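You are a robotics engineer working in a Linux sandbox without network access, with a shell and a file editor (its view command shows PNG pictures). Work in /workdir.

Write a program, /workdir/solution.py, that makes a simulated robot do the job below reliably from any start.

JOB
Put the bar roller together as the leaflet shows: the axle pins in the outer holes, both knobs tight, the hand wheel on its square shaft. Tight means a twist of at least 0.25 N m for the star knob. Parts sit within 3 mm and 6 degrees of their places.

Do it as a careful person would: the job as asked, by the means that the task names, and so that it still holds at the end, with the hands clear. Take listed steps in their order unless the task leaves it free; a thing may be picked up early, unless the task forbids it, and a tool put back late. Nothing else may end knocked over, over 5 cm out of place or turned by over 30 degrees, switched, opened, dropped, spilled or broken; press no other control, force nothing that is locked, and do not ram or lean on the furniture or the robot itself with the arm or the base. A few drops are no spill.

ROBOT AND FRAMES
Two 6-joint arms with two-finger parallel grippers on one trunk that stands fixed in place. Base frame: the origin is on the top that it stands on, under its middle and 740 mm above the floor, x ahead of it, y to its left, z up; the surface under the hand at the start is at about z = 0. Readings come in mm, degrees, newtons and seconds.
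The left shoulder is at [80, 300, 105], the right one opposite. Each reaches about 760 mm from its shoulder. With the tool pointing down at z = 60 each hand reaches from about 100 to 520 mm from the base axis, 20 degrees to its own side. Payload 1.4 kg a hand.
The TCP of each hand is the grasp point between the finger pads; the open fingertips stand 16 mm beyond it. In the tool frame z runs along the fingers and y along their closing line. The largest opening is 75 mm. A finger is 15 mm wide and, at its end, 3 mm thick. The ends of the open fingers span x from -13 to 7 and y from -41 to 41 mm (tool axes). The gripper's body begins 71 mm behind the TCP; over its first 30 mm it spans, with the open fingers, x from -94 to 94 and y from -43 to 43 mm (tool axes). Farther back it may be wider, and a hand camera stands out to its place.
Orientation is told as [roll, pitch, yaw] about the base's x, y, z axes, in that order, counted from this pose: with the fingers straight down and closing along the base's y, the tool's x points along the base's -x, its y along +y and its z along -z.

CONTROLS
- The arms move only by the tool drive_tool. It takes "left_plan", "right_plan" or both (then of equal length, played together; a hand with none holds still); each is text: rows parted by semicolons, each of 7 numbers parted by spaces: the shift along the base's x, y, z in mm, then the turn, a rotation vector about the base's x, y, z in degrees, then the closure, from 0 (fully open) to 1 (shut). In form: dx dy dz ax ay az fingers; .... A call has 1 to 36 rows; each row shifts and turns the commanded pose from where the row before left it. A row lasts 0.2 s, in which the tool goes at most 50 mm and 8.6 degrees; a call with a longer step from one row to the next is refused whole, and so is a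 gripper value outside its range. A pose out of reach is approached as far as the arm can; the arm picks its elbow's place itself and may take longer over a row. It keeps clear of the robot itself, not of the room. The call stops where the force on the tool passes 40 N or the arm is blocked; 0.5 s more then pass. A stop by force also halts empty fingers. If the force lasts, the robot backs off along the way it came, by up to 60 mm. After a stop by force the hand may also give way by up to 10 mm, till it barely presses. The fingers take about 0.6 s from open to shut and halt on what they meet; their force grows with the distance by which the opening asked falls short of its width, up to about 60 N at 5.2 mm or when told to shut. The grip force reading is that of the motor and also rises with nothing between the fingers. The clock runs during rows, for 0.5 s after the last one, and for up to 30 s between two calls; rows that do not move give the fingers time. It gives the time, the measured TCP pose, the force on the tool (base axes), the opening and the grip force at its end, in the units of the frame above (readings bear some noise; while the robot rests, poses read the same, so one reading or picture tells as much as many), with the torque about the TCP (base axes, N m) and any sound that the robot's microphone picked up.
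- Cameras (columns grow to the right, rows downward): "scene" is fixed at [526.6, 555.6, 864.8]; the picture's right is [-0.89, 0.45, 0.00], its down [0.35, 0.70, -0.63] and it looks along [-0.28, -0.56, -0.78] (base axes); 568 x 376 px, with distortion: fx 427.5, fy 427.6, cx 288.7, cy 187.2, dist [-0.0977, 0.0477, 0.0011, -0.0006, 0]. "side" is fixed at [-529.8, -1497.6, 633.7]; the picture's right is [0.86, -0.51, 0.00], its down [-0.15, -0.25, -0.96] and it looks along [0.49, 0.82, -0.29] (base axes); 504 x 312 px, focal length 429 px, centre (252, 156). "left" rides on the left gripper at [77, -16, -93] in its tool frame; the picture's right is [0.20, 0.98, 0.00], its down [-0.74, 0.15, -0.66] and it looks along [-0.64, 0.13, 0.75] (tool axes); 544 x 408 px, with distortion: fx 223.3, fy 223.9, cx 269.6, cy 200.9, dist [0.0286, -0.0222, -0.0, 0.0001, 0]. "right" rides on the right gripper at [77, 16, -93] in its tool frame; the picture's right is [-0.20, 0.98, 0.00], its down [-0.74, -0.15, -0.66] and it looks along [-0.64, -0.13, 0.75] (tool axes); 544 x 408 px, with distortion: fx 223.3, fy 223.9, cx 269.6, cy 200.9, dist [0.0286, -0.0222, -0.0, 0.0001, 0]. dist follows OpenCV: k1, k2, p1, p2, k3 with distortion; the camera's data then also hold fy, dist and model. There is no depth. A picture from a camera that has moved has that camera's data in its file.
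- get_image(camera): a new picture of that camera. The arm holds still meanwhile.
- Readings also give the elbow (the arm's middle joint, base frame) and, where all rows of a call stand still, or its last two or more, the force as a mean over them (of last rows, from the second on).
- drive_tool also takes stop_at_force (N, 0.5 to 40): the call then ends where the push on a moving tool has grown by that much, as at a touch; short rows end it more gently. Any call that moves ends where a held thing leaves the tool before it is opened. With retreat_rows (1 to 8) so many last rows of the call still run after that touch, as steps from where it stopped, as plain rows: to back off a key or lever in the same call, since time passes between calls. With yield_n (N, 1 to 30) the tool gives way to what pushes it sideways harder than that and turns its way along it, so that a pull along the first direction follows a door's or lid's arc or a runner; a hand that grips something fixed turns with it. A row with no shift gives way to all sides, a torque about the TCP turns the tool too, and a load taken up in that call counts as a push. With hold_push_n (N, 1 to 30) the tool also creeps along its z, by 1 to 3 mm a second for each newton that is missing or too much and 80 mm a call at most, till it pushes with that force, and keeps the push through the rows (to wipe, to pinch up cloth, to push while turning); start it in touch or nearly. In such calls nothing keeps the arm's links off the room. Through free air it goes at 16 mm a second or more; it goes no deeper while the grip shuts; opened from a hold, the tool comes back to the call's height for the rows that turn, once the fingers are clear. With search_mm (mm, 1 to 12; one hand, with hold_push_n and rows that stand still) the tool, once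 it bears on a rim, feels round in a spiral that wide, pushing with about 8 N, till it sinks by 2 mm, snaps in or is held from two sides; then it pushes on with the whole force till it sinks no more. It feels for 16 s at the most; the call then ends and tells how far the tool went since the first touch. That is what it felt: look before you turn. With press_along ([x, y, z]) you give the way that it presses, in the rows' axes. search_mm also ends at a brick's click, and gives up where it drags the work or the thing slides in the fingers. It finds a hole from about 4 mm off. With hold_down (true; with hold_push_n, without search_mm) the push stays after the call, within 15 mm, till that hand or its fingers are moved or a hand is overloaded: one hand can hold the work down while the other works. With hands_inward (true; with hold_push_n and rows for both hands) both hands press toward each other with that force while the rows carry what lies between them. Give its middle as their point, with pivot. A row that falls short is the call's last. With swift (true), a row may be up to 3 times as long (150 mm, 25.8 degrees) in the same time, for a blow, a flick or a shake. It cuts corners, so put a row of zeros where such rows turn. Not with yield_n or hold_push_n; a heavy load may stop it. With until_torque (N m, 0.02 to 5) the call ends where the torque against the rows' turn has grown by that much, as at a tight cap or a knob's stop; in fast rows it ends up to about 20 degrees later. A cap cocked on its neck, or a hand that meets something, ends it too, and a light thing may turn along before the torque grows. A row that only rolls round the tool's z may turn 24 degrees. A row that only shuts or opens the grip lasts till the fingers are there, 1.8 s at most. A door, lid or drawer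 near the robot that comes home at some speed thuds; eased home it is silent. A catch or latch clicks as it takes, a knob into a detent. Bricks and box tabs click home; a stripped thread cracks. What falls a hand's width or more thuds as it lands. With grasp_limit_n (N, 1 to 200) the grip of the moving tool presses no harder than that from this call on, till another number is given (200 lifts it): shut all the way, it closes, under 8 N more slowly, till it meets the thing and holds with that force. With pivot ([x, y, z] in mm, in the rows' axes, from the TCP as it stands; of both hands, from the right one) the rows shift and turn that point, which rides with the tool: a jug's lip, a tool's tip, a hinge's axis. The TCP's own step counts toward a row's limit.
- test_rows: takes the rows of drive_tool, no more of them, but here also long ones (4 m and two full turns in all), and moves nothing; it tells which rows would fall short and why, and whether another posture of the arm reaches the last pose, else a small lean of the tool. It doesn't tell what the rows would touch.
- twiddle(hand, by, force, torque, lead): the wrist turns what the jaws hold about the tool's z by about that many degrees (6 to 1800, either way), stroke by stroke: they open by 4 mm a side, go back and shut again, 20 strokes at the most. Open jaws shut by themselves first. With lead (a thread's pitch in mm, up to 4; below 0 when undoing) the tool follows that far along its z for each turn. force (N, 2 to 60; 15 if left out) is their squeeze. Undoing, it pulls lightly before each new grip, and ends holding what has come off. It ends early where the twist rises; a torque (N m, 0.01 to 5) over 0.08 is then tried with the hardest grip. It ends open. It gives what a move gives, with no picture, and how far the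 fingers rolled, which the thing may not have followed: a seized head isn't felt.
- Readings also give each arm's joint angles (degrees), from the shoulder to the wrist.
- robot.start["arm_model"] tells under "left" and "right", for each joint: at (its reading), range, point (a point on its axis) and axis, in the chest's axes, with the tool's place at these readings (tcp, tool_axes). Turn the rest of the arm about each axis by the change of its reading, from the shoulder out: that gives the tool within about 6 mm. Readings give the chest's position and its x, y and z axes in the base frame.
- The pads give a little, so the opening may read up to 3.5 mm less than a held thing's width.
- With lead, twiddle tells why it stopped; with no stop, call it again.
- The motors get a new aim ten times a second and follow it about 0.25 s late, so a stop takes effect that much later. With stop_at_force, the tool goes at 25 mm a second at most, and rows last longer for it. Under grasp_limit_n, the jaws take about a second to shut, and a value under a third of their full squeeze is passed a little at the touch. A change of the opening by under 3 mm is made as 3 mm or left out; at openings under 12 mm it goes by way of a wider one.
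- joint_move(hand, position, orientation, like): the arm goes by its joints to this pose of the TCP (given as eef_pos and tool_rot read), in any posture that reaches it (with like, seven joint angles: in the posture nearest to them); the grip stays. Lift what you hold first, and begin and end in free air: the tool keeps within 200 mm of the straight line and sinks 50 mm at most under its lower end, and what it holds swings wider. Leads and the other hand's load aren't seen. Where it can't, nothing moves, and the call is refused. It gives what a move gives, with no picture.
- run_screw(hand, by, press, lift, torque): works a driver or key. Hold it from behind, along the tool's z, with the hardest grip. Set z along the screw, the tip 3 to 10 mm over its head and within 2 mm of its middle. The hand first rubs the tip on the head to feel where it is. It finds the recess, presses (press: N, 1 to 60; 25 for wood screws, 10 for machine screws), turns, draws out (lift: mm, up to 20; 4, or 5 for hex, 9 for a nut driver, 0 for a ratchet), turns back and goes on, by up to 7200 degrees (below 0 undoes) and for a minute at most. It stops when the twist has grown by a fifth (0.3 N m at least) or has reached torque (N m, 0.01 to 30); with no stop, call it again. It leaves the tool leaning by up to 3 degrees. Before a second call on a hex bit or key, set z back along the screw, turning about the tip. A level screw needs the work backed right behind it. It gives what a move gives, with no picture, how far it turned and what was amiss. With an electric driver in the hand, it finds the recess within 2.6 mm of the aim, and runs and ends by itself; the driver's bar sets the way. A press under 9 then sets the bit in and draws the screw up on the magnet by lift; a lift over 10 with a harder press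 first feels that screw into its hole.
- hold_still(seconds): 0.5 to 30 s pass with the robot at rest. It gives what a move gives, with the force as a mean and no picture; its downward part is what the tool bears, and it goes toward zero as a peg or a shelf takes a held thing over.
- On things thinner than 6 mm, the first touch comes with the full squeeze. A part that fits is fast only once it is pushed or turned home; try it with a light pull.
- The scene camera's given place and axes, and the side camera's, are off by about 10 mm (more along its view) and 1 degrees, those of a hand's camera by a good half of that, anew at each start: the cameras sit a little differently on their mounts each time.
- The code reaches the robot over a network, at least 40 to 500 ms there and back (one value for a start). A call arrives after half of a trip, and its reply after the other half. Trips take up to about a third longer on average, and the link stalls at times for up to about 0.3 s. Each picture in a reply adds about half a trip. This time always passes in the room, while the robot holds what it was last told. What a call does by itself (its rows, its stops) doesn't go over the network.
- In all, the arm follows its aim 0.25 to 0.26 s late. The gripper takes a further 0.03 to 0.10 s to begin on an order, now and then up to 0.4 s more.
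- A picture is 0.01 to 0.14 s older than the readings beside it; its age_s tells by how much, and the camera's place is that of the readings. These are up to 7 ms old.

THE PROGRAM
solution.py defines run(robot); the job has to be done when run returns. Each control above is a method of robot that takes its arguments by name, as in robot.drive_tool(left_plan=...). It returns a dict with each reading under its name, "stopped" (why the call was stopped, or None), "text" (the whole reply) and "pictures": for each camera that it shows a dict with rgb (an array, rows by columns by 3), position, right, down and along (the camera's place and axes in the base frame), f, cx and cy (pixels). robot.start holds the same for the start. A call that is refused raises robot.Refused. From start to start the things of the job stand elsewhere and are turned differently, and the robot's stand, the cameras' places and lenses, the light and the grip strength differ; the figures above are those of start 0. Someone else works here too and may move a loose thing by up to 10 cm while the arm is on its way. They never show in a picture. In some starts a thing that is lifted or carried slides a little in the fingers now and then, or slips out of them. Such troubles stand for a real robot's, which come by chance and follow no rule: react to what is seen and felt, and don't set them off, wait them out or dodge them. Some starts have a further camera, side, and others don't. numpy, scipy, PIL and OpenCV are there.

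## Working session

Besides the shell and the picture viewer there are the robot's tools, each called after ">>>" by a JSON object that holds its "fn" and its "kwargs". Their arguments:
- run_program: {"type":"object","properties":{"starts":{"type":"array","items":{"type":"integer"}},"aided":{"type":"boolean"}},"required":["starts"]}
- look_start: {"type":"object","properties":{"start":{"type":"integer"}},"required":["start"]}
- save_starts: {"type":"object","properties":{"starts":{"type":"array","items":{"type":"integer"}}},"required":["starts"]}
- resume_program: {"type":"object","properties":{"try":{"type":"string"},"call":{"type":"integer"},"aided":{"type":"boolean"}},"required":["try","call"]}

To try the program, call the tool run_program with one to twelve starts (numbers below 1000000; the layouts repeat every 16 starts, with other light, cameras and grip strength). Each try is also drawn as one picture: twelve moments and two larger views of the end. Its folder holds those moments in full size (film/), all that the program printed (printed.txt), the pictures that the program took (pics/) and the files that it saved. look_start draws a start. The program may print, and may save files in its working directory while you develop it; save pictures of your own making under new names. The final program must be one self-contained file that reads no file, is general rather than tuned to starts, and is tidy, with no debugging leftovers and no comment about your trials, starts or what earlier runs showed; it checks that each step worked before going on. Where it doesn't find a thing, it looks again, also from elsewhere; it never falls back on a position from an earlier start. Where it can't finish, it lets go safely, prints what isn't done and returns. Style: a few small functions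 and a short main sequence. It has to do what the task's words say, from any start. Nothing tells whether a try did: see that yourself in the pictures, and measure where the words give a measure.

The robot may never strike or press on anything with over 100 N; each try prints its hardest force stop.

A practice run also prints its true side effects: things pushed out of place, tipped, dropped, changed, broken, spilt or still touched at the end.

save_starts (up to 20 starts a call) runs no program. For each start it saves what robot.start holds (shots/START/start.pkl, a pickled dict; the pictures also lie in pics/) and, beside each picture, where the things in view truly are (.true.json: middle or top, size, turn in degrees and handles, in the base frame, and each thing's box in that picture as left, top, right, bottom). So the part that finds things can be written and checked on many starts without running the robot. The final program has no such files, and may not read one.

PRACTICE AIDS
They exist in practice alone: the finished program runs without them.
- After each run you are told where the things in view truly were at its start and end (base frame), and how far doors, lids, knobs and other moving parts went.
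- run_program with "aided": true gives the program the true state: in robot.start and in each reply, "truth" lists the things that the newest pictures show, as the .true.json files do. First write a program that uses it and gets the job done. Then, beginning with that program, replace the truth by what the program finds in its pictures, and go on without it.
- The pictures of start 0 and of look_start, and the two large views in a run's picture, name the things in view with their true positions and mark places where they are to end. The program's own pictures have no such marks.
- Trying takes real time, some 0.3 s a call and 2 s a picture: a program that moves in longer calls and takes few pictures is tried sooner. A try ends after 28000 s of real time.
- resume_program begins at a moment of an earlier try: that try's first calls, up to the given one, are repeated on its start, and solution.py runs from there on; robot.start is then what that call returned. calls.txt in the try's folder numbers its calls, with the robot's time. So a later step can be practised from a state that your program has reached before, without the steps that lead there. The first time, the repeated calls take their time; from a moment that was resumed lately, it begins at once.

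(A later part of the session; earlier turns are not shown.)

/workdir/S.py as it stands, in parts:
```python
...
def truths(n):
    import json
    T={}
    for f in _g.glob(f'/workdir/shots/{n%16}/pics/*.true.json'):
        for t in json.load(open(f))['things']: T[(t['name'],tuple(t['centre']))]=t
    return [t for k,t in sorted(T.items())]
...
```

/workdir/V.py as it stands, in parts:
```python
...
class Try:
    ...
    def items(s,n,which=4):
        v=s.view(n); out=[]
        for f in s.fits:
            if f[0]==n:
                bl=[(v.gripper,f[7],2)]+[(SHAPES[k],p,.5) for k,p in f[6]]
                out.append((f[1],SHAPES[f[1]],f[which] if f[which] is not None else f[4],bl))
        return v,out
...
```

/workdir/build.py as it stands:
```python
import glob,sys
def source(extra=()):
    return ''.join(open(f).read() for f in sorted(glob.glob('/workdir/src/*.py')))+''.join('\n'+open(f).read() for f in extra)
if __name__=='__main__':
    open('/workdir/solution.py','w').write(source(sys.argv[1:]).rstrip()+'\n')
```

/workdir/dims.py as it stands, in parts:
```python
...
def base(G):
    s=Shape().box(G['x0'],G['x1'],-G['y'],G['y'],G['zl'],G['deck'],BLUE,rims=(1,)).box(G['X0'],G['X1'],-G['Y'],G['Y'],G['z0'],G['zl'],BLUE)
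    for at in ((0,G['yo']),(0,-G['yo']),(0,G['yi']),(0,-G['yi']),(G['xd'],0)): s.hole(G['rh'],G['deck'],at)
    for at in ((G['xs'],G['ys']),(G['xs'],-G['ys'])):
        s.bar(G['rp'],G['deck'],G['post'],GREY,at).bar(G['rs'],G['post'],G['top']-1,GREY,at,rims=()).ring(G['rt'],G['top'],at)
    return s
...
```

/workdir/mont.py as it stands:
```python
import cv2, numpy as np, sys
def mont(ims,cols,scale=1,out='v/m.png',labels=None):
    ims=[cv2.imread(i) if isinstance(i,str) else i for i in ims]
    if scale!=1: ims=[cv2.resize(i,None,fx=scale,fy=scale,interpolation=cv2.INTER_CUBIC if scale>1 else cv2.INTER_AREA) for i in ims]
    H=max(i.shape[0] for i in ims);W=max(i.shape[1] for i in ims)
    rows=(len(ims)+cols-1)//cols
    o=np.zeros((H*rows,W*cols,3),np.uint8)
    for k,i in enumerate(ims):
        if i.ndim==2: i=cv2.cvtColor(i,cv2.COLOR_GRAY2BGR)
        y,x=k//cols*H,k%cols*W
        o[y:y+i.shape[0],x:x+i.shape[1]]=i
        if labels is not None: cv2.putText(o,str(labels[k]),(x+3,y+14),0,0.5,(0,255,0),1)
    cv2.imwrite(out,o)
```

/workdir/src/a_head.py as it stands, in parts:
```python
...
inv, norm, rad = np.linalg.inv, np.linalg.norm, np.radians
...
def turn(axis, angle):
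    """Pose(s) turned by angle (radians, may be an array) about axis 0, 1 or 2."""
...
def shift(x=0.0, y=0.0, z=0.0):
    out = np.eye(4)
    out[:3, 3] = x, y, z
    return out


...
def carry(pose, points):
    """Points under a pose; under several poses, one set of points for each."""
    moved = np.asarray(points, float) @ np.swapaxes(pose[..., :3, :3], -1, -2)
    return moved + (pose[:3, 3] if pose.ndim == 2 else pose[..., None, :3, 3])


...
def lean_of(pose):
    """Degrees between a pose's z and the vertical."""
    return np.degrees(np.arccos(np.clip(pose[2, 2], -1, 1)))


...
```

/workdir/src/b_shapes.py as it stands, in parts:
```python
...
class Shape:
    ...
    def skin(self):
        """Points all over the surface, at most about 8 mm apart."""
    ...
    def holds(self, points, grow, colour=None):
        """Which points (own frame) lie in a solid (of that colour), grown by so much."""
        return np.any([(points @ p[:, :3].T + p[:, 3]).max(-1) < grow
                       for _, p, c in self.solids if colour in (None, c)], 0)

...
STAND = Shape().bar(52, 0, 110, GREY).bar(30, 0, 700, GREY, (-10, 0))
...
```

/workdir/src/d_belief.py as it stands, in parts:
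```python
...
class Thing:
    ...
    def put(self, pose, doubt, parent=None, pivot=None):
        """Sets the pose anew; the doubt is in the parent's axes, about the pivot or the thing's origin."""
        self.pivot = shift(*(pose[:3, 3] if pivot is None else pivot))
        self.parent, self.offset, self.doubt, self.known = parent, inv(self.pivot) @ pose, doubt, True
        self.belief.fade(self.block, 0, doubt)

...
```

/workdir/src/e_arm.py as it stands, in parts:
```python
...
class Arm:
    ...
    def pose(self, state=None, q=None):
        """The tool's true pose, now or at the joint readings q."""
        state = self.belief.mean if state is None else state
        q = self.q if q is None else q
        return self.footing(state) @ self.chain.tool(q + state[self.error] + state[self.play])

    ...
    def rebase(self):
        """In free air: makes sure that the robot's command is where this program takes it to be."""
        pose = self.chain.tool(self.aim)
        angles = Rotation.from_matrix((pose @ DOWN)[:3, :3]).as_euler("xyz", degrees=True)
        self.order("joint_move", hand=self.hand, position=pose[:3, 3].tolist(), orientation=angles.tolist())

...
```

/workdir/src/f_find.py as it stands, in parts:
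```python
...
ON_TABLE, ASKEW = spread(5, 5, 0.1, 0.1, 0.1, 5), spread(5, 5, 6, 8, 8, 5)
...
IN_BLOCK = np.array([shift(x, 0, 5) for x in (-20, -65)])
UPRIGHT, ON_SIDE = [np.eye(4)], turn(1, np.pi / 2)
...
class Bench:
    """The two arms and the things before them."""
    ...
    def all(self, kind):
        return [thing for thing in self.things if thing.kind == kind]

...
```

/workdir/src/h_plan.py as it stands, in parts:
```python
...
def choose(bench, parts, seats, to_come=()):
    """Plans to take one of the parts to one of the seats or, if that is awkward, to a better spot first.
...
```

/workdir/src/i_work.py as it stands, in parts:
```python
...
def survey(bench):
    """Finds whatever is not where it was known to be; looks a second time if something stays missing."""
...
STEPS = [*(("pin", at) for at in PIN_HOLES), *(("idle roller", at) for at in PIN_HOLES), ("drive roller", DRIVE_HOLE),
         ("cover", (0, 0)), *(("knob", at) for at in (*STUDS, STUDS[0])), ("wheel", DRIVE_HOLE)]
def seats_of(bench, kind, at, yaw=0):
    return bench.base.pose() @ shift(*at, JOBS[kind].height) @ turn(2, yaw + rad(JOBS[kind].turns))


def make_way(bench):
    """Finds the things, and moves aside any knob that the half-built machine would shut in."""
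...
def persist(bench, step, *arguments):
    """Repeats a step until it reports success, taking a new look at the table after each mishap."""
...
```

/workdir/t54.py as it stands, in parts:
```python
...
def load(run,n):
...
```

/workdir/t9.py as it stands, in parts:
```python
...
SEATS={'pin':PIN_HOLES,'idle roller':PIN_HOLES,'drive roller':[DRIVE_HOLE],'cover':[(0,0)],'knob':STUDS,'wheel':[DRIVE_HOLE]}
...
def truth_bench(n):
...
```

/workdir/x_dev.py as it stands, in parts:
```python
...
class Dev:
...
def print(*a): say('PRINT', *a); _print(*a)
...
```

```bash
cd /workdir && python3 - <<'E'
import pickle,numpy as np
calls=pickle.load(open('runs/036_start59/log.pkl','rb'))[2]
ks=[i for i,c in enumerate(calls) if c[2].get('until_torque')]
for i in ks:
    c=calls[i]; h='left' if 'left_plan' in c[2] else 'right'
    kn=lambda c:[(x['centre'],x['yaw']) for x in c[3].get('truth') or [] if x['name']=='star knob' and x['centre'][2]>60]
    print(c[0],h,c[3]['stopped'],c[3][h+'_torque'],'q6',calls[i-1][3][h+'_joint angles'][-1],c[3][h+'_joint angles'][-1],kn(calls[i-1]),kn(c))
c=calls[ks[-1]]; print(c[3]['text']); print([x for x in c[3]['truth'] if x['name']=='star knob'])
E
ls runs | head -40
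```

```text
416 left None [-0.01, -0.19, 0.11] q6 40.4 -80.5 [([372.0, -4.0, 86.0], -178.0)] [([372.0, -4.0, 85.0], 62.0)]
423 left None [0.1, -0.01, 0.11] q6 40.3 -80.5 [([372.0, -4.0, 85.0], 62.0)] [([372.0, -4.0, 85.0], -57.0)]
434 left None [-0.39, -0.97, 0.11] q6 40.4 -81.1 [([372.0, -4.0, 85.0], -57.0)] [([372.0, -4.0, 84.0], -177.0)]
440 left None [-0.15, -0.34, 0.14] q6 40.3 -80.7 [([372.0, -4.0, 84.0], -177.0)] [([372.0, -4.0, 84.0], 63.0)]
446 left None [-0.11, -0.23, 0.11] q6 40.2 -80.5 [([372.0, -4.0, 84.0], 62.0)] [([372.0, -4.0, 84.0], -56.0)]
454 left None [-0.12, -0.16, 0.11] q6 40.5 -80.8 [([372.0, -4.0, 84.0], -56.0)] [([372.0, -4.0, 83.0], -177.0)]
461 left None [0.26, 0.22, 0.1] q6 40.2 -80.3 [([372.0, -4.0, 83.0], -177.0)] [([372.0, -4.0, 83.0], 64.0)]
467 left None [-0.03, 0.13, 0.0] q6 40.2 -80.3 [([372.0, -4.0, 83.0], 64.0)] [([372.0, -4.0, 82.0], -55.0)]
473 left None [-0.05, -0.11, 0.1] q6 40.5 -80.5 [([372.0, -4.0, 82.0], -55.0)] [([372.0, -4.0, 82.0], -175.0)]
479 left None [-0.03, -0.2, 0.11] q6 40.0 -81.0 [([372.0, -4.0, 82.0], -175.0)] [([372.0, -4.0, 81.0], 65.0)]
486 left None [0.04, -0.14, 0.1] q6 40.3 -80.6 [([372.0, -4.0, 81.0], 65.0)] [([372.0, -4.0, 81.0], -55.0)]
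492 left None [-0.1, -0.52, 0.09] q6 40.3 -81.2 [([372.0, -4.0, 81.0], -55.0)] [([372.0, -4.0, 81.0], -174.0)]
501 left None [-0.39, -0.8, 0.13] q6 40.5 -80.8 [([372.0, -4.0, 81.0], -175.0)] [([372.0, -4.0, 80.0], 65.0)]
508 left None [-0.34, -0.74, 0.14] q6 40.7 -81.6 [([372.0, -4.0, 80.0], 65.0)] [([372.0, -4.0, 80.0], -56.0)]
515 left None [-0.19, -0.43, 0.1] q6 40.4 -80.8 [([372.0, -4.0, 80.0], -56.0)] [([372.0, -4.0, 79.0], -175.0)]
522 left None [0.09, 0.15, 0.4] q6 40.5 -78.2 [([372.0, -4.0, 79.0], -176.0)] [([372.0, -4.0, 79.0], 67.0)]
528 left stopped in row 3 (left hand): the torque grew by the amount asked; the commanded pose is now the measured one [-0.22, 0.02, -0.21] q6 40.6 33.6 [([372.0, -4.0, 79.0], 66.0)] [([372.0, -4.0, 79.0], 60.0)]
589 right None [0.49, -0.51, 0.06] q6 -54.3 63.6 [([372.0, -4.0, 79.0], 60.0), ([372.0, -156.0, 86.0], -144.0)] [([372.0, -4.0, 79.0], 60.0), ([372.0, -156.0, 85.0], 97.0)]
595 right None [0.4, -0.23, 0.1] q6 -54.7 63.8 [([372.0, -4.0, 79.0], 60.0), ([372.0, -156.0, 85.0], 97.0)] [([372.0, -4.0, 79.0], 60.0), ([372.0, -156.0, 85.0], -23.0)]
602 right None [0.07, -0.11, 0.11] q6 -54.4 63.4 [([372.0, -4.0, 79.0], 60.0), ([372.0, -156.0, 85.0], -23.0)] [([372.0, -4.0, 79.0], 60.0), ([372.0, -156.0, 84.0], -142.0)]
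608 right None [0.38, -0.21, 0.13] q6 -54.5 63.6 [([372.0, -4.0, 79.0], 60.0), ([372.0, -156.0, 84.0], -142.0)] [([372.0, -4.0, 79.0], 60.0), ([372.0, -156.0, 84.0], 99.0)]
615 right None [0.07, -0.35, -0.01] q6 -54.6 63.8 [([372.0, -4.0, 79.0], 60.0), ([372.0, -156.0, 84.0], 99.0)] [([372.0, -4.0, 79.0], 60.0), ([372.0, -156.0, 84.0], -20.0)]
621 right None [0.26, -0.23, 0.06] q6 -54.6 63.7 [([372.0, -4.0, 79.0], 60.0), ([372.0, -156.0, 84.0], -20.0)] [([372.0, -4.0, 79.0], 60.0), ([372.0, -156.0, 83.0], -141.0)]
629 right None [0.17, -0.12, 0.09] q6 -54.3 63.5 [([372.0, -4.0, 79.0], 60.0), ([372.0, -156.0, 83.0], -140.0)] [([372.0, -4.0, 79.0], 60.0), ([372.0, -156.0, 83.0], 101.0)]
635 right None [-0.08, 0.21, 0.11] q6 -54.6 63.8 [([372.0, -4.0, 79.0], 60.0), ([372.0, -156.0, 83.0], 101.0)] [([372.0, -4.0, 79.0], 60.0), ([372.0, -156.0, 82.0], -19.0)]
641 right None [0.2, -0.09, 0.09] q6 -54.5 63.7 [([372.0, -4.0, 79.0], 60.0), ([372.0, -156.0, 82.0], -19.0)] [([372.0, -4.0, 79.0], 60.0), ([372.0, -156.0, 82.0], -139.0)]
647 right None [0.22, -0.09, 0.11] q6 -54.4 63.7 [([372.0, -4.0, 79.0], 60.0), ([372.0, -156.0, 82.0], -139.0)] [([372.0, -4.0, 79.0], 60.0), ([372.0, -156.0, 81.0], 101.0)]
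654 right None [0.36, -0.4, 0.08] q6 -54.7 63.3 [([372.0, -4.0, 79.0], 60.0), ([372.0, -156.0, 81.0], 101.0)] [([372.0, -4.0, 79.0], 60.0), ([372.0, -156.0, 81.0], -18.0)]
661 right None [-0.04, 0.35, 0.03] q6 -54.4 63.4 [([372.0, -4.0, 79.0], 60.0), ([372.0, -156.0, 81.0], -18.0)] [([372.0, -4.0, 79.0], 60.0), ([372.0, -156.0, 81.0], -137.0)]
667 right None [0.63, -0.59, 0.1] q6 -54.6 64.0 [([372.0, -4.0, 79.0], 60.0), ([372.0, -156.0, 81.0], -137.0)] [([372.0, -4.0, 79.0], 60.0), ([372.0, -156.0, 80.0], 102.0)]
673 right None [0.52, -0.39, 0.02] q6 -54.5 63.7 [([372.0, -4.0, 79.0], 60.0), ([372.0, -156.0, 80.0], 102.0)] [([372.0, -4.0, 79.0], 60.0), ([372.0, -156.0, 80.0], -17.0)]
681 right None [0.3, -0.5, 0.13] q6 -54.5 63.8 [([372.0, -4.0, 79.0], 60.0), ([372.0, -156.0, 80.0], -17.0)] [([372.0, -4.0, 79.0], 60.0), ([372.0, -156.0, 79.0], -137.0)]
687 right None [-0.25, 0.33, 0.32] q6 -54.4 61.6 [([372.0, -4.0, 79.0], 60.0), ([372.0, -156.0, 79.0], -137.0)] [([372.0, -4.0, 79.0], 60.0), ([372.0, -156.0, 79.0], 105.0)]
694 right stopped in row 5 (right hand): the torque grew by the amount asked; the commanded pose is now the measured one [0.06, 0.29, -0.09] q6 -54.5 -37.6 [([372.0, -4.0, 79.0], 60.0), ([372.0, -156.0, 79.0], 105.0)] [([372.0, -4.0, 79.0], 60.0), ([372.0, -156.0, 79.0], 96.0)]
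700 right stopped in row 3 (right hand): the torque grew by the amount asked; the commanded pose is now the measured one [0.1, 0.27, -0.18] q6 -54.9 -50.8 [([372.0, -4.0, 79.0], 60.0), ([372.0, -156.0, 79.0], 96.0)] [([372.0, -4.0, 79.0], 60.0), ([372.0, -156.0, 79.0], 91.0)]
716 left stopped in row 3 (left hand): the torque grew by the amount asked; the commanded pose is now the measured one [0.01, -0.06, 0.03] q6 43.4 33.8 [([372.0, -4.0, 79.0], 60.0), ([372.0, -156.0, 79.0], 91.0)] [([372.0, -4.0, 79.0], 59.0), ([372.0, -156.0, 79.0], 91.0)]
time: 1174.8
left_eef_pos: [372.0, -14.6, 93.1]
left_tool_rot: [-2.6, -23.7, -10.0]
left_contact_force: [-1.0, 0.8, -0.5]
left_torque: [0.01, -0.06, 0.03]
left_opening: 34.3
left_finger_force: 51.0
left_joint angles: [46.5, 26.7, 0.0, 79.1, 53.3, 101.7, 33.8]
left_elbow: [155.0, 199.2, 341.1]
right_eef_pos: [222.1, -298.1, 194.1]
right_tool_rot: [0.5, -20.3, 0.4]
right_contact_force: [-0.8, 0.4, 0.9]
right_torque: [0.01, 0.01, 0.0]
right_opening: 50.6
right_finger_force: 0.1
right_joint angles: [0.1, -29.8, 0.0, 110.0, 79.5, 89.4, -0.3]
right_elbow: [-51.0, -300.0, 333.9]
left joints allow a turn about the tool's z of: [160.0, -80.0]
chest position: [-0.1, 0.0, 105.1]
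chest axes: [[1.0, 0.0, 0.0], [0.0, 1.0, 0.0], [0.0, 0.0, 1.0]]
stopped in row 3 (left hand): the torque grew by the amount asked; the commanded pose is now the measured one
[{'name': 'star knob', 'centre': [372.0, -4.0, 79.0], 'size': [37.0, 35.0, 22.0], 'yaw': 59.0, 'tilt': 0, 'foot_top_z': [68.0, 90.0]}, {'name': 'star knob', 'centre': [372.0, -156.0, 79.0], 'size': [37.0, 35.0, 22.0], 'yaw': 91.0, 'tilt': 0, 'foot_top_z': [68.0, 90.0]}]
002_start1
003_start0
004_start0
005_start0
006_start0
007_start0
007_start1
007_start2
007_start3
007_start4
007_start5
007_start6
007_start7
008_start10
008_start11
008_start12
008_start13
008_start14
008_start15
008_start8
008_start9
009_start0
010_start0
010_start5
011_start0
012_start0
012_start13
012_start3
012_start6
013_start0
013_start10
013_start11
013_start3
013_start6
013_start7
014_start0
014_start10
014_start11
014_start12
014_start14
```

```bash
cd /workdir && cat t9.py; python3 - <<'E'
from S import *
for n in range(16):
    T=truths(n); seen={}
    print(n,' '.join('%s(%d,%d%s)'%(t['name'].split()[0][:2]+t['name'].split()[-1][:1],*t['centre'][:2],',T' if t['tilt']>20 and 'leaf' not in t['name'] else '') for t in T if 'pin' not in t['name']))
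E
```

```text
from t7 import *
SEATS={'pin':PIN_HOLES,'idle roller':PIN_HOLES,'drive roller':[DRIVE_HOLE],'cover':[(0,0)],'knob':STUDS,'wheel':[DRIVE_HOLE]}
BASES={0:(315,-79),1:(214,-178),2:(315,-78),3:(316,-131),4:(265,-180),5:(316,21),6:(322,-25),7:(315,25),8:(325,-182),9:(315,-180),10:(316,-70),11:(316,-83),12:(318,-62),13:(318,-181),14:(317,-81),15:(316,-179)}
def truth_bench(n):
    s=pickle.load(open(f'shots/{n}/start.pkl','rb')); r=R(); r.start=s; b=Bench(r); T=truths(n)
    b.base.put(shift(*BASES[n]),ON_TABLE)
    for t in b.things[1:]:
        x=[x for x in T if x['name']==NAMES.get(t.kind,t.kind)][0]; T.remove(x); yaw=rad(x['yaw']+(90 if t.kind in('cover','leaflet') else 0))
        p=shift(*x['centre'][:2],5 if t.kind=='pin' else 0)@turn(2,yaw)@shift({'cover':-27,'leaflet':-96}.get(t.kind,0))
        if x['tilt']>45: p=shift(*x['centre'][:2])@turn(2,rad(-16))@shift(-50.5,0,22)@ON_SIDE
        t.put(p,ON_TABLE)
    for a in b.arms: a.q=a.aim=PARK
    return b
Arm.grip=lambda *a:None
def _permits(arm,tools):
    return self_gap(arm,arm.joints(tools),np.r_[gripper_shape(48).skin,CAMERA.skin*[1,np.sign(arm.mount[1,3]),1]]).min()>8
Arm.permits=_permits
def _x():
    return b
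if __name__=='__main__':
  for n in map(int,sys.argv[1:]):
    b=truth_bench(n); out=[]; t0=time.time()
    def move(b,p): out.append('EARLY %s%.1f t%.0f '%(p.arm.hand[0],p.cost,lean_of(DOWN@p.grasp))+fmt(p.seat)); p.part.put(p.seat,ON_TABLE)
    import S; S.move=move; b.surveys=1; make_way(b)
    for kind,ats in SEATS.items():
        for at in ats:
          for rep in range(3):
            seat=b.base.pose()@shift(*at,JOBS[kind].height); t1=time.time()
            p=choose(b,[t for t in b.all(kind) if t.parent is not b.base],seat@turn(2,rad(JOBS[kind].turns)))
            if not p: out.append(kind[:2]+' NONE'); break
            out.append(kind[:2]+(' %s%.1f t%.0f r%.0f/%.0f'%(p.arm.hand[0],p.cost,lean_of(DOWN@p.grasp),*[np.degrees(p.arm.joints(x@p.grasp)[5]) for x in(p.part.pose(),p.seat)]))+('' if p.stroke else ' RELAY'+fmt(p.seat)+'%.0fs'%(time.time()-t1)))
            if p.stroke: p.part.put(inv(b.base.pose())@p.seat,ON_TABLE,b.base); break
            p.part.put(p.seat,ON_TABLE)
    print(n,' | '.join(out),'%.0fs'%(time.time()-t0),flush=True)
0 axb(182,179) cop(304,-359) drr(203,-19) haw(577,-326) idr(332,253) idr(451,-20) lel(601,49) stk(217,-253) stk(435,-130)
1 axb(159,82) cop(93,-488) drr(338,-52) haw(349,-491) idr(325,253) idr(366,-131) lel(511,-67) stk(44,-167) stk(142,-246)
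2 axb(272,190) cop(161,1) drr(173,173) haw(565,-229) idr(358,77) idr(417,189) lel(563,91) stk(425,-213) stk(430,-302)
3 axb(319,109) cop(422,-366) drr(205,-28) haw(590,-400) idr(224,-119) idr(450,74) lel(601,4) stk(191,-230) stk(431,-8)
4 axb(184,92) cop(266,-465) drr(356,4) haw(506,-495) idr(200,-41) idr(411,219) lel(527,-94) stk(139,-174) stk(374,-210)
5 axb(308,328) cop(297,-256) drr(263,-54) haw(500,-197) idr(98,119) idr(163,79) lel(588,231) stk(101,-169) stk(233,115)
6 axb(217,179) cop(267,-340) drr(104,23) haw(582,-230) idr(243,26) idr(334,254) lel(607,113) stk(124,-133) stk(252,-64)
7 axb(361,273) cop(276,-391) drr(147,-18) haw(549,-243) idr(207,104) idr(256,195) lel(544,95) stk(94,-95) stk(214,-263)
8 axb(298,105) cop(219,-442) drr(382,21,T) haw(498,-422) idr(73,-119) idr(452,195) lel(556,-69) stk(144,-330) stk(231,-220)
9 axb(145,44) cop(371,-423) drr(365,-23) haw(582,-401) idr(334,68) idr(446,-222) lel(606,-60) stk(145,-479) stk(160,-345)
10 axb(228,177) cop(230,-305) drr(368,140) haw(474,-328) idr(230,-77) idr(464,23) lel(607,27) stk(116,-17) stk(455,-190)
11 axb(220,185) cop(261,-393) drr(182,-16) haw(469,-312) idr(343,126) idr(457,-22) lel(606,40) stk(424,-198) stk(467,-105)
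12 axb(277,207) cop(338,-325) drr(222,-72) haw(564,-305) idr(176,175) idr(215,21) lel(579,52) stk(179,-247) stk(438,-313)
13 axb(179,93) cop(329,-459) drr(396,7) haw(515,-411) idr(132,-181) idr(332,127) lel(604,-31) stk(214,-349) stk(459,-197)
14 axb(296,202) cop(311,-363) drr(157,-137) haw(556,-301) idr(109,92) idr(402,92) lel(600,40) stk(148,-211) stk(459,-153)
15 axb(179,82) cop(217,-495) drr(168,-177) haw(616,-442) idr(345,15) idr(454,205) lel(611,-39) stk(224,-346) stk(471,-292)
```

```bash
cd /workdir && cat > t64.py <<'E'
from t9 import *
import S
B=[truth_bench(n) for n in range(16)]
def gap(a,pa,b,pb):
    return KDTree(carry(pa,a.skin)[:,:2]).query(carry(pb,b.skin)[::2,:2])[0].min()
def rand_bench(seed):
    r=np.random.default_rng(seed); b=truth_bench(int(r.integers(16))); base=b.base.pose()
    placed=[(STAND,np.eye(4)),(b.base.shape,base),(b.things[1].shape,b.things[1].pose())]
    for k,t in enumerate(b.things):
        if t.kind in('base','leaflet','pin'): continue
        for _ in range(3000):
            o=B[r.integers(16)]; src=o.things[k]; p=src.pose(); c=carry(p,t.shape.skin.mean(0))
            to=c+(base-o.base.pose())[:3,3]*r.choice([0,1],p=[.3,.7])+np.r_[r.normal(size=2)*45,0]
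            a=r.normal()*.3 if t.kind=='block' else r.uniform(0,6.3)
            p=shift(*to)@turn(2,a)@shift(*-c)@p
            if t.kind=='drive roller' and lean_of(p)<45 and r.random()<.15: p=shift(*to[:2])@turn(2,a)@shift(-50.5,0,22)@ON_SIDE
            if t.kind=='idle roller' and r.random()<.1: p=shift(*to[:2])@turn(2,a)@shift(-15,0,22)@ON_SIDE
            if 40<to[0]<620 and -500<to[1]<340 and all(gap(s,q,t.shape,p)>(35 if s is STAND else 22) and not s.holds(carry(inv(q),to*[1,1,0]+[0,0,3]),0) for s,q in placed): break
        else: return None
        t.put(p,ON_TABLE); placed.append((t.shape,p))
    for pin,p in zip(b.all('pin'),b.all('block')[0].pose()@IN_BLOCK): pin.put(p,ON_TABLE)
    return b
def plan_all(b):
    out=[]
    def move(b,p): out.append('EARLY'); p.part.put(p.seat,ON_TABLE)
    S.move=move; b.surveys=1; make_way(b)
    for kind,ats in SEATS.items():
        for at in ats:
          b.leeway=0
          for rep in range(7):
            loose=[t for t in b.all(kind) if t.parent is not b.base]
            p=choose(b,loose,seats_of(b,kind,at))
            if not p:
                if b.leeway<6: b.leeway+=2; continue
                out.append('NONE %s %s'%(kind,[(carry(t.pose(),t.shape.skin.mean(0)).round().tolist(),round(lean_of(t.pose()))) for t in loose])); break
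            if not p.stroke or p.cost>5 or b.leeway: out.append(kind[:2]+' %.1f'%p.cost+('' if p.stroke else 'R')+('L%d'%b.leeway if b.leeway else ''))
            if p.stroke: p.part.put(inv(b.base.pose())@p.seat,ON_TABLE,b.base); break
            p.part.put(p.seat,ON_TABLE)
          else: out.append('LOOP '+kind)
    return out
if __name__=='__main__':
  for seed in range(int(sys.argv[1]),int(sys.argv[2])):
    b=rand_bench(seed); t0=time.time()
    if b: print(seed,b.base.pose()[:2,3],' | '.join(plan_all(b)),'%.0fs'%(time.time()-t0),flush=True)
E
(OMP_NUM_THREADS=1 timeout 560 python3 t64.py 0 40 > o1 2>&1 &) ; OMP_NUM_THREADS=1 timeout 560 python3 t64.py 40 80 > o2 2>&1; cat o1 o2 | cut -c1-200
```

```text
0 [ 318. -181.] pi 1.7R 17s
1 [315.  25.] co 0.5R 16s
2 [ 318. -181.] pi 0.7R | id 0.9R | co 1.7R 22s
3 [318. -62.] id 3.9R 19s
4 [316. -83.] id 1.1R | dr 1.6R 23s
5 [316. -70.] co 2.2R 19s
6 [315.  25.] dr 1.6R | dr 6.0R 54s
7 [ 316. -179.] id 1.6R 18s
8 [316. -83.] dr 1.8R 18s
9 [322. -25.] id 1.4R 19s
10 [318. -62.] id 3.7R 17s
11 [315. -78.] pi 0.8R 19s
12 [ 315. -180.] pi 1.0R | id 0.9R 21s
13 [317. -81.] co 1.0R 20s
14 [315. -78.] id 2.1R | dr 2.6R 42s
15 [317. -81.]  13s
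16 [ 325. -182.] pi 1.0R | wh 4.4R 18s
17 [316. -83.] id 2.6R | id 6.0 65s
18 [317. -81.] dr 6.0R | co 1.7R 25s
40 [ 325. -182.] pi 1.0R | id 4.0R | dr 5.6R | dr 2.1R 45s
41 [316. -70.] id 1.4R | id 6.4 | co 1.7R 83s
42 [ 214. -178.] id 1.5R | id 7.1 75s
43 [ 325. -182.] id 1.6R | wh 4.3R 19s
44 [316. -70.] id 1.6R | co 7.6R 27s
45 [317. -81.] dr 7.6R 16s
46 [ 325. -182.] pi 0.8R | id 0.8R | id 2.8R | id 6.1 | co 1.3R 89s
47 [ 214. -178.]  13s
48 [315. -78.]  21s
49 [315. -79.] pi 1.8R | id 1.6R | dr 6.0R | co 1.2R 36s
50 [318. -62.] id 2.4R 19s
51 [322. -25.] id 2.1R | id 6.2 | kn 1.2R 72s
52 [ 316. -179.] pi 1.2R | id 0.8R | dr 5.7R 29s
```

```bash
cd /workdir && cat x_chaos.py; grep -l -E "idle roller.*t(8|9)[0-9] y" runs/*/log.txt; for d in runs/031_* runs/033_*; do echo == $d; grep PRINT $d/log.txt | sed -E 's/^\[([0-9]+) [0-9]+s\] PRINT/\1/' | cut -c1-70 | tr '\n' ';' | cut -c1-420; echo; done
```

```text
# ---- practice only: lets each part fall once, somewhere on its way
class Chaos: done = set(); left = None; rng = None
_pick0 = pick
def pick(b, plan):
    if Chaos.rng is None: Chaos.rng = np.random.default_rng(int(abs(b.base.pose()[0, 3]) * 1000))
    _pick0(b, plan)
    fresh = id(plan.part) not in Chaos.done; Chaos.done.add(id(plan.part))
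    if fresh and Chaos.rng.random() < CHANCE:
        Chaos.done.add(id(plan.part)); far = norm((plan.seat - plan.part.pose())[:2, 3])
        Chaos.left = min(0.9 * far, Chaos.rng.uniform(*WHERE))
_order0 = Arm.order
def _order(arm, control, **kw):
    key = arm.hand + '_plan'
    if Chaos.left is None or not arm.load or key not in kw: return _order0(arm, control, **kw)
    rows = np.array([r.split() for r in kw[key].split(';')], float); gone = np.cumsum(norm(rows[:, :2], axis=1))
    if gone[-1] < Chaos.left:
        Chaos.left -= gone[-1]; return _order0(arm, control, **kw)
    k = min(int(np.argmax(gone >= Chaos.left)), 30); Chaos.left = None
    rows = np.r_[rows[:k + 2], np.zeros((2, 7))]; rows[k:, 6] = 1 - (arm.width + 10) / 75
    text = lambda rows: ';'.join(' '.join('%.4f' % v for v in r) for r in rows)
    _order0(arm, control, **{key: text(rows)}); say('CHAOS', arm.load.kind, (inv(Dev.bench.base.pose()) @ arm.load.pose())[:3, 3])
    _order0(arm, control, **{key: '0 0 0 0 0 0 1'}); arm.aim = arm.q; arm.rebase(); arm.reply = dict(arm.reply, stopped='the held thing left the tool')
Arm.order = _order
CHANCE, WHERE = 0.6, (5, 110)
== runs/031_start44
107 the pin slipped out of the fingers;162 the pin is not where it should be;247 the pin is not where it should be;309 the pin slipped out of the fingers;576 the idle roller slipped out of the fingers;743 the idle roller slipped out of the fingers;840 the drive roller cannot be reached;934 the drive roller is not where it should be;1045 the drive roller slipped out of the fingers;1357 the knob slipped out of the fing

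== runs/031_start45
62 the pin slipped out of the fingers;121 the pin slipped out of the fingers;184 the pin slipped out of the fingers;293 the pin slipped out of the fingers;470 the pin cannot be reached;512 the pin cannot be reached;554 the pin cannot be reached;596 the pin cannot be reached;638 the pin cannot be reached;680 the pin cannot be reached;722 the pin cannot be reached;764 the pin cannot be reached;806 the pin cannot be rea

== runs/031_start46
375 the cover slipped out of the fingers;890 The bar roller is put together.;890 calls 890 sim 1404 s cpu 311 s;

== runs/031_start47
71 the pin slipped out of the fingers;130 the pin slipped out of the fingers;470 the idle roller slipped out of the fingers;582 the drive roller slipped out of the fingers;681 the cover slipped out of the fingers;1305 The bar roller is put together.;1305 calls 1305 sim 2396 s cpu 439 s;

== runs/033_start48
109 the pin slipped out of the fingers;320 the idle roller slipped out of the fingers;482 the cover slipped out of the fingers;748 the knob slipped out of the fingers;797 the knob is not where it should be;844 the knob is not where it should be;940 the knob is not where it should be;999 the knob is not where it should be;1072 the knob is not where it should be;1137 the knob is not where it should be;1203 the knob is 

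== runs/033_start49
110 the knob slipped out of the fingers;179 the pin slipped out of the fingers;242 the pin slipped out of the fingers;290 the pin is not where it should be;337 the pin is not where it should be;384 the pin is not where it should be;436 the pin is not where it should be;484 the pin is not where it should be;569 the pin is not where it should be;617 the pin is not where it should be;667 the pin is not where it should b

== runs/033_start50
65 the pin slipped out of the fingers;164 the pin slipped out of the fingers;206 the pin cannot be reached;248 the pin cannot be reached;290 the pin cannot be reached;370 no pin is to be seen;412 the pin cannot be reached;454 the pin cannot be reached;496 the pin cannot be reached;538 the pin cannot be reached;580 the pin cannot be reached;622 the pin cannot be reached;664 the pin cannot be reached;706 the pin cannot

== runs/033_start51
67 the pin slipped out of the fingers;177 the pin slipped out of the fingers;322 the idle roller slipped out of the fingers;485 the idle roller is not where it should be;724 the knob slipped out of the fingers;1157 the wheel slipped out of the fingers;1303 The bar roller is put together.;1303 calls 1303 sim 2413 s cpu 386 s;

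== runs/033_start52
165 the pin slipped out of the fingers;207 the pin cannot be reached;249 the pin cannot be reached;291 the pin cannot be reached;333 the pin cannot be reached;375 the pin cannot be reached;417 the pin cannot be reached;459 the pin cannot be reached;501 the pin cannot be reached;543 the pin cannot be reached;585 the pin cannot be reached;627 the pin cannot be reached;669 the pin cannot be reached;711 the pin cannot be

== runs/033_start53
149 the idle roller slipped out of the fingers;209 the idle roller slipped out of the fingers;536 the knob slipped out of the fingers;590 the knob is not where it should be;644 the knob is not where it should be;696 the knob is not where it should be;753 the knob is not where it should be;904 the knob does not catch its thread;925 the knob is not where it should be;980 the knob is not where it should be;1122 the knob

== runs/033_start54
63 the pin slipped out of the fingers;124 the pin slipped out of the fingers;214 the pin cannot be reached;256 the pin cannot be reached;298 the pin cannot be reached;340 the pin cannot be reached;382 the pin cannot be reached;424 the pin cannot be reached;466 the pin cannot be reached;508 the pin cannot be reached;550 the pin cannot be reached;592 the pin cannot be reached;634 the pin cannot be reached;676 the pin c

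== runs/033_start55
64 the pin slipped out of the fingers;125 the pin slipped out of the fingers;167 the pin cannot be reached;209 the pin cannot be reached;251 the pin cannot be reached;385 the pin cannot be reached;427 the pin cannot be reached;469 the pin cannot be reached;511 the pin cannot be reached;553 the pin cannot be reached;595 the pin cannot be reached;637 the pin cannot be reached;679 the pin cannot be reached;721 the pin c
```

```bash
cd /workdir && cat > x_exp.py <<'E'
CHANCE = 1.0
def experiment(robot):
    b = Bench(robot)
    for arm in b.arms: arm.rebase()
    survey(b); Dev.bench = b
    _look = look_round
    def limited(b):
        if b.surveys > 8: raise RuntimeError('too many surveys')
        return _look(b)
    globals()['look_round'] = limited
    for step in STEPS[:2]: persist(b, install, *step)
    print('PINS DONE')
E
python3 build.py x_dev.py x_chaos.py x_exp.py
```

```text
(no output)
```

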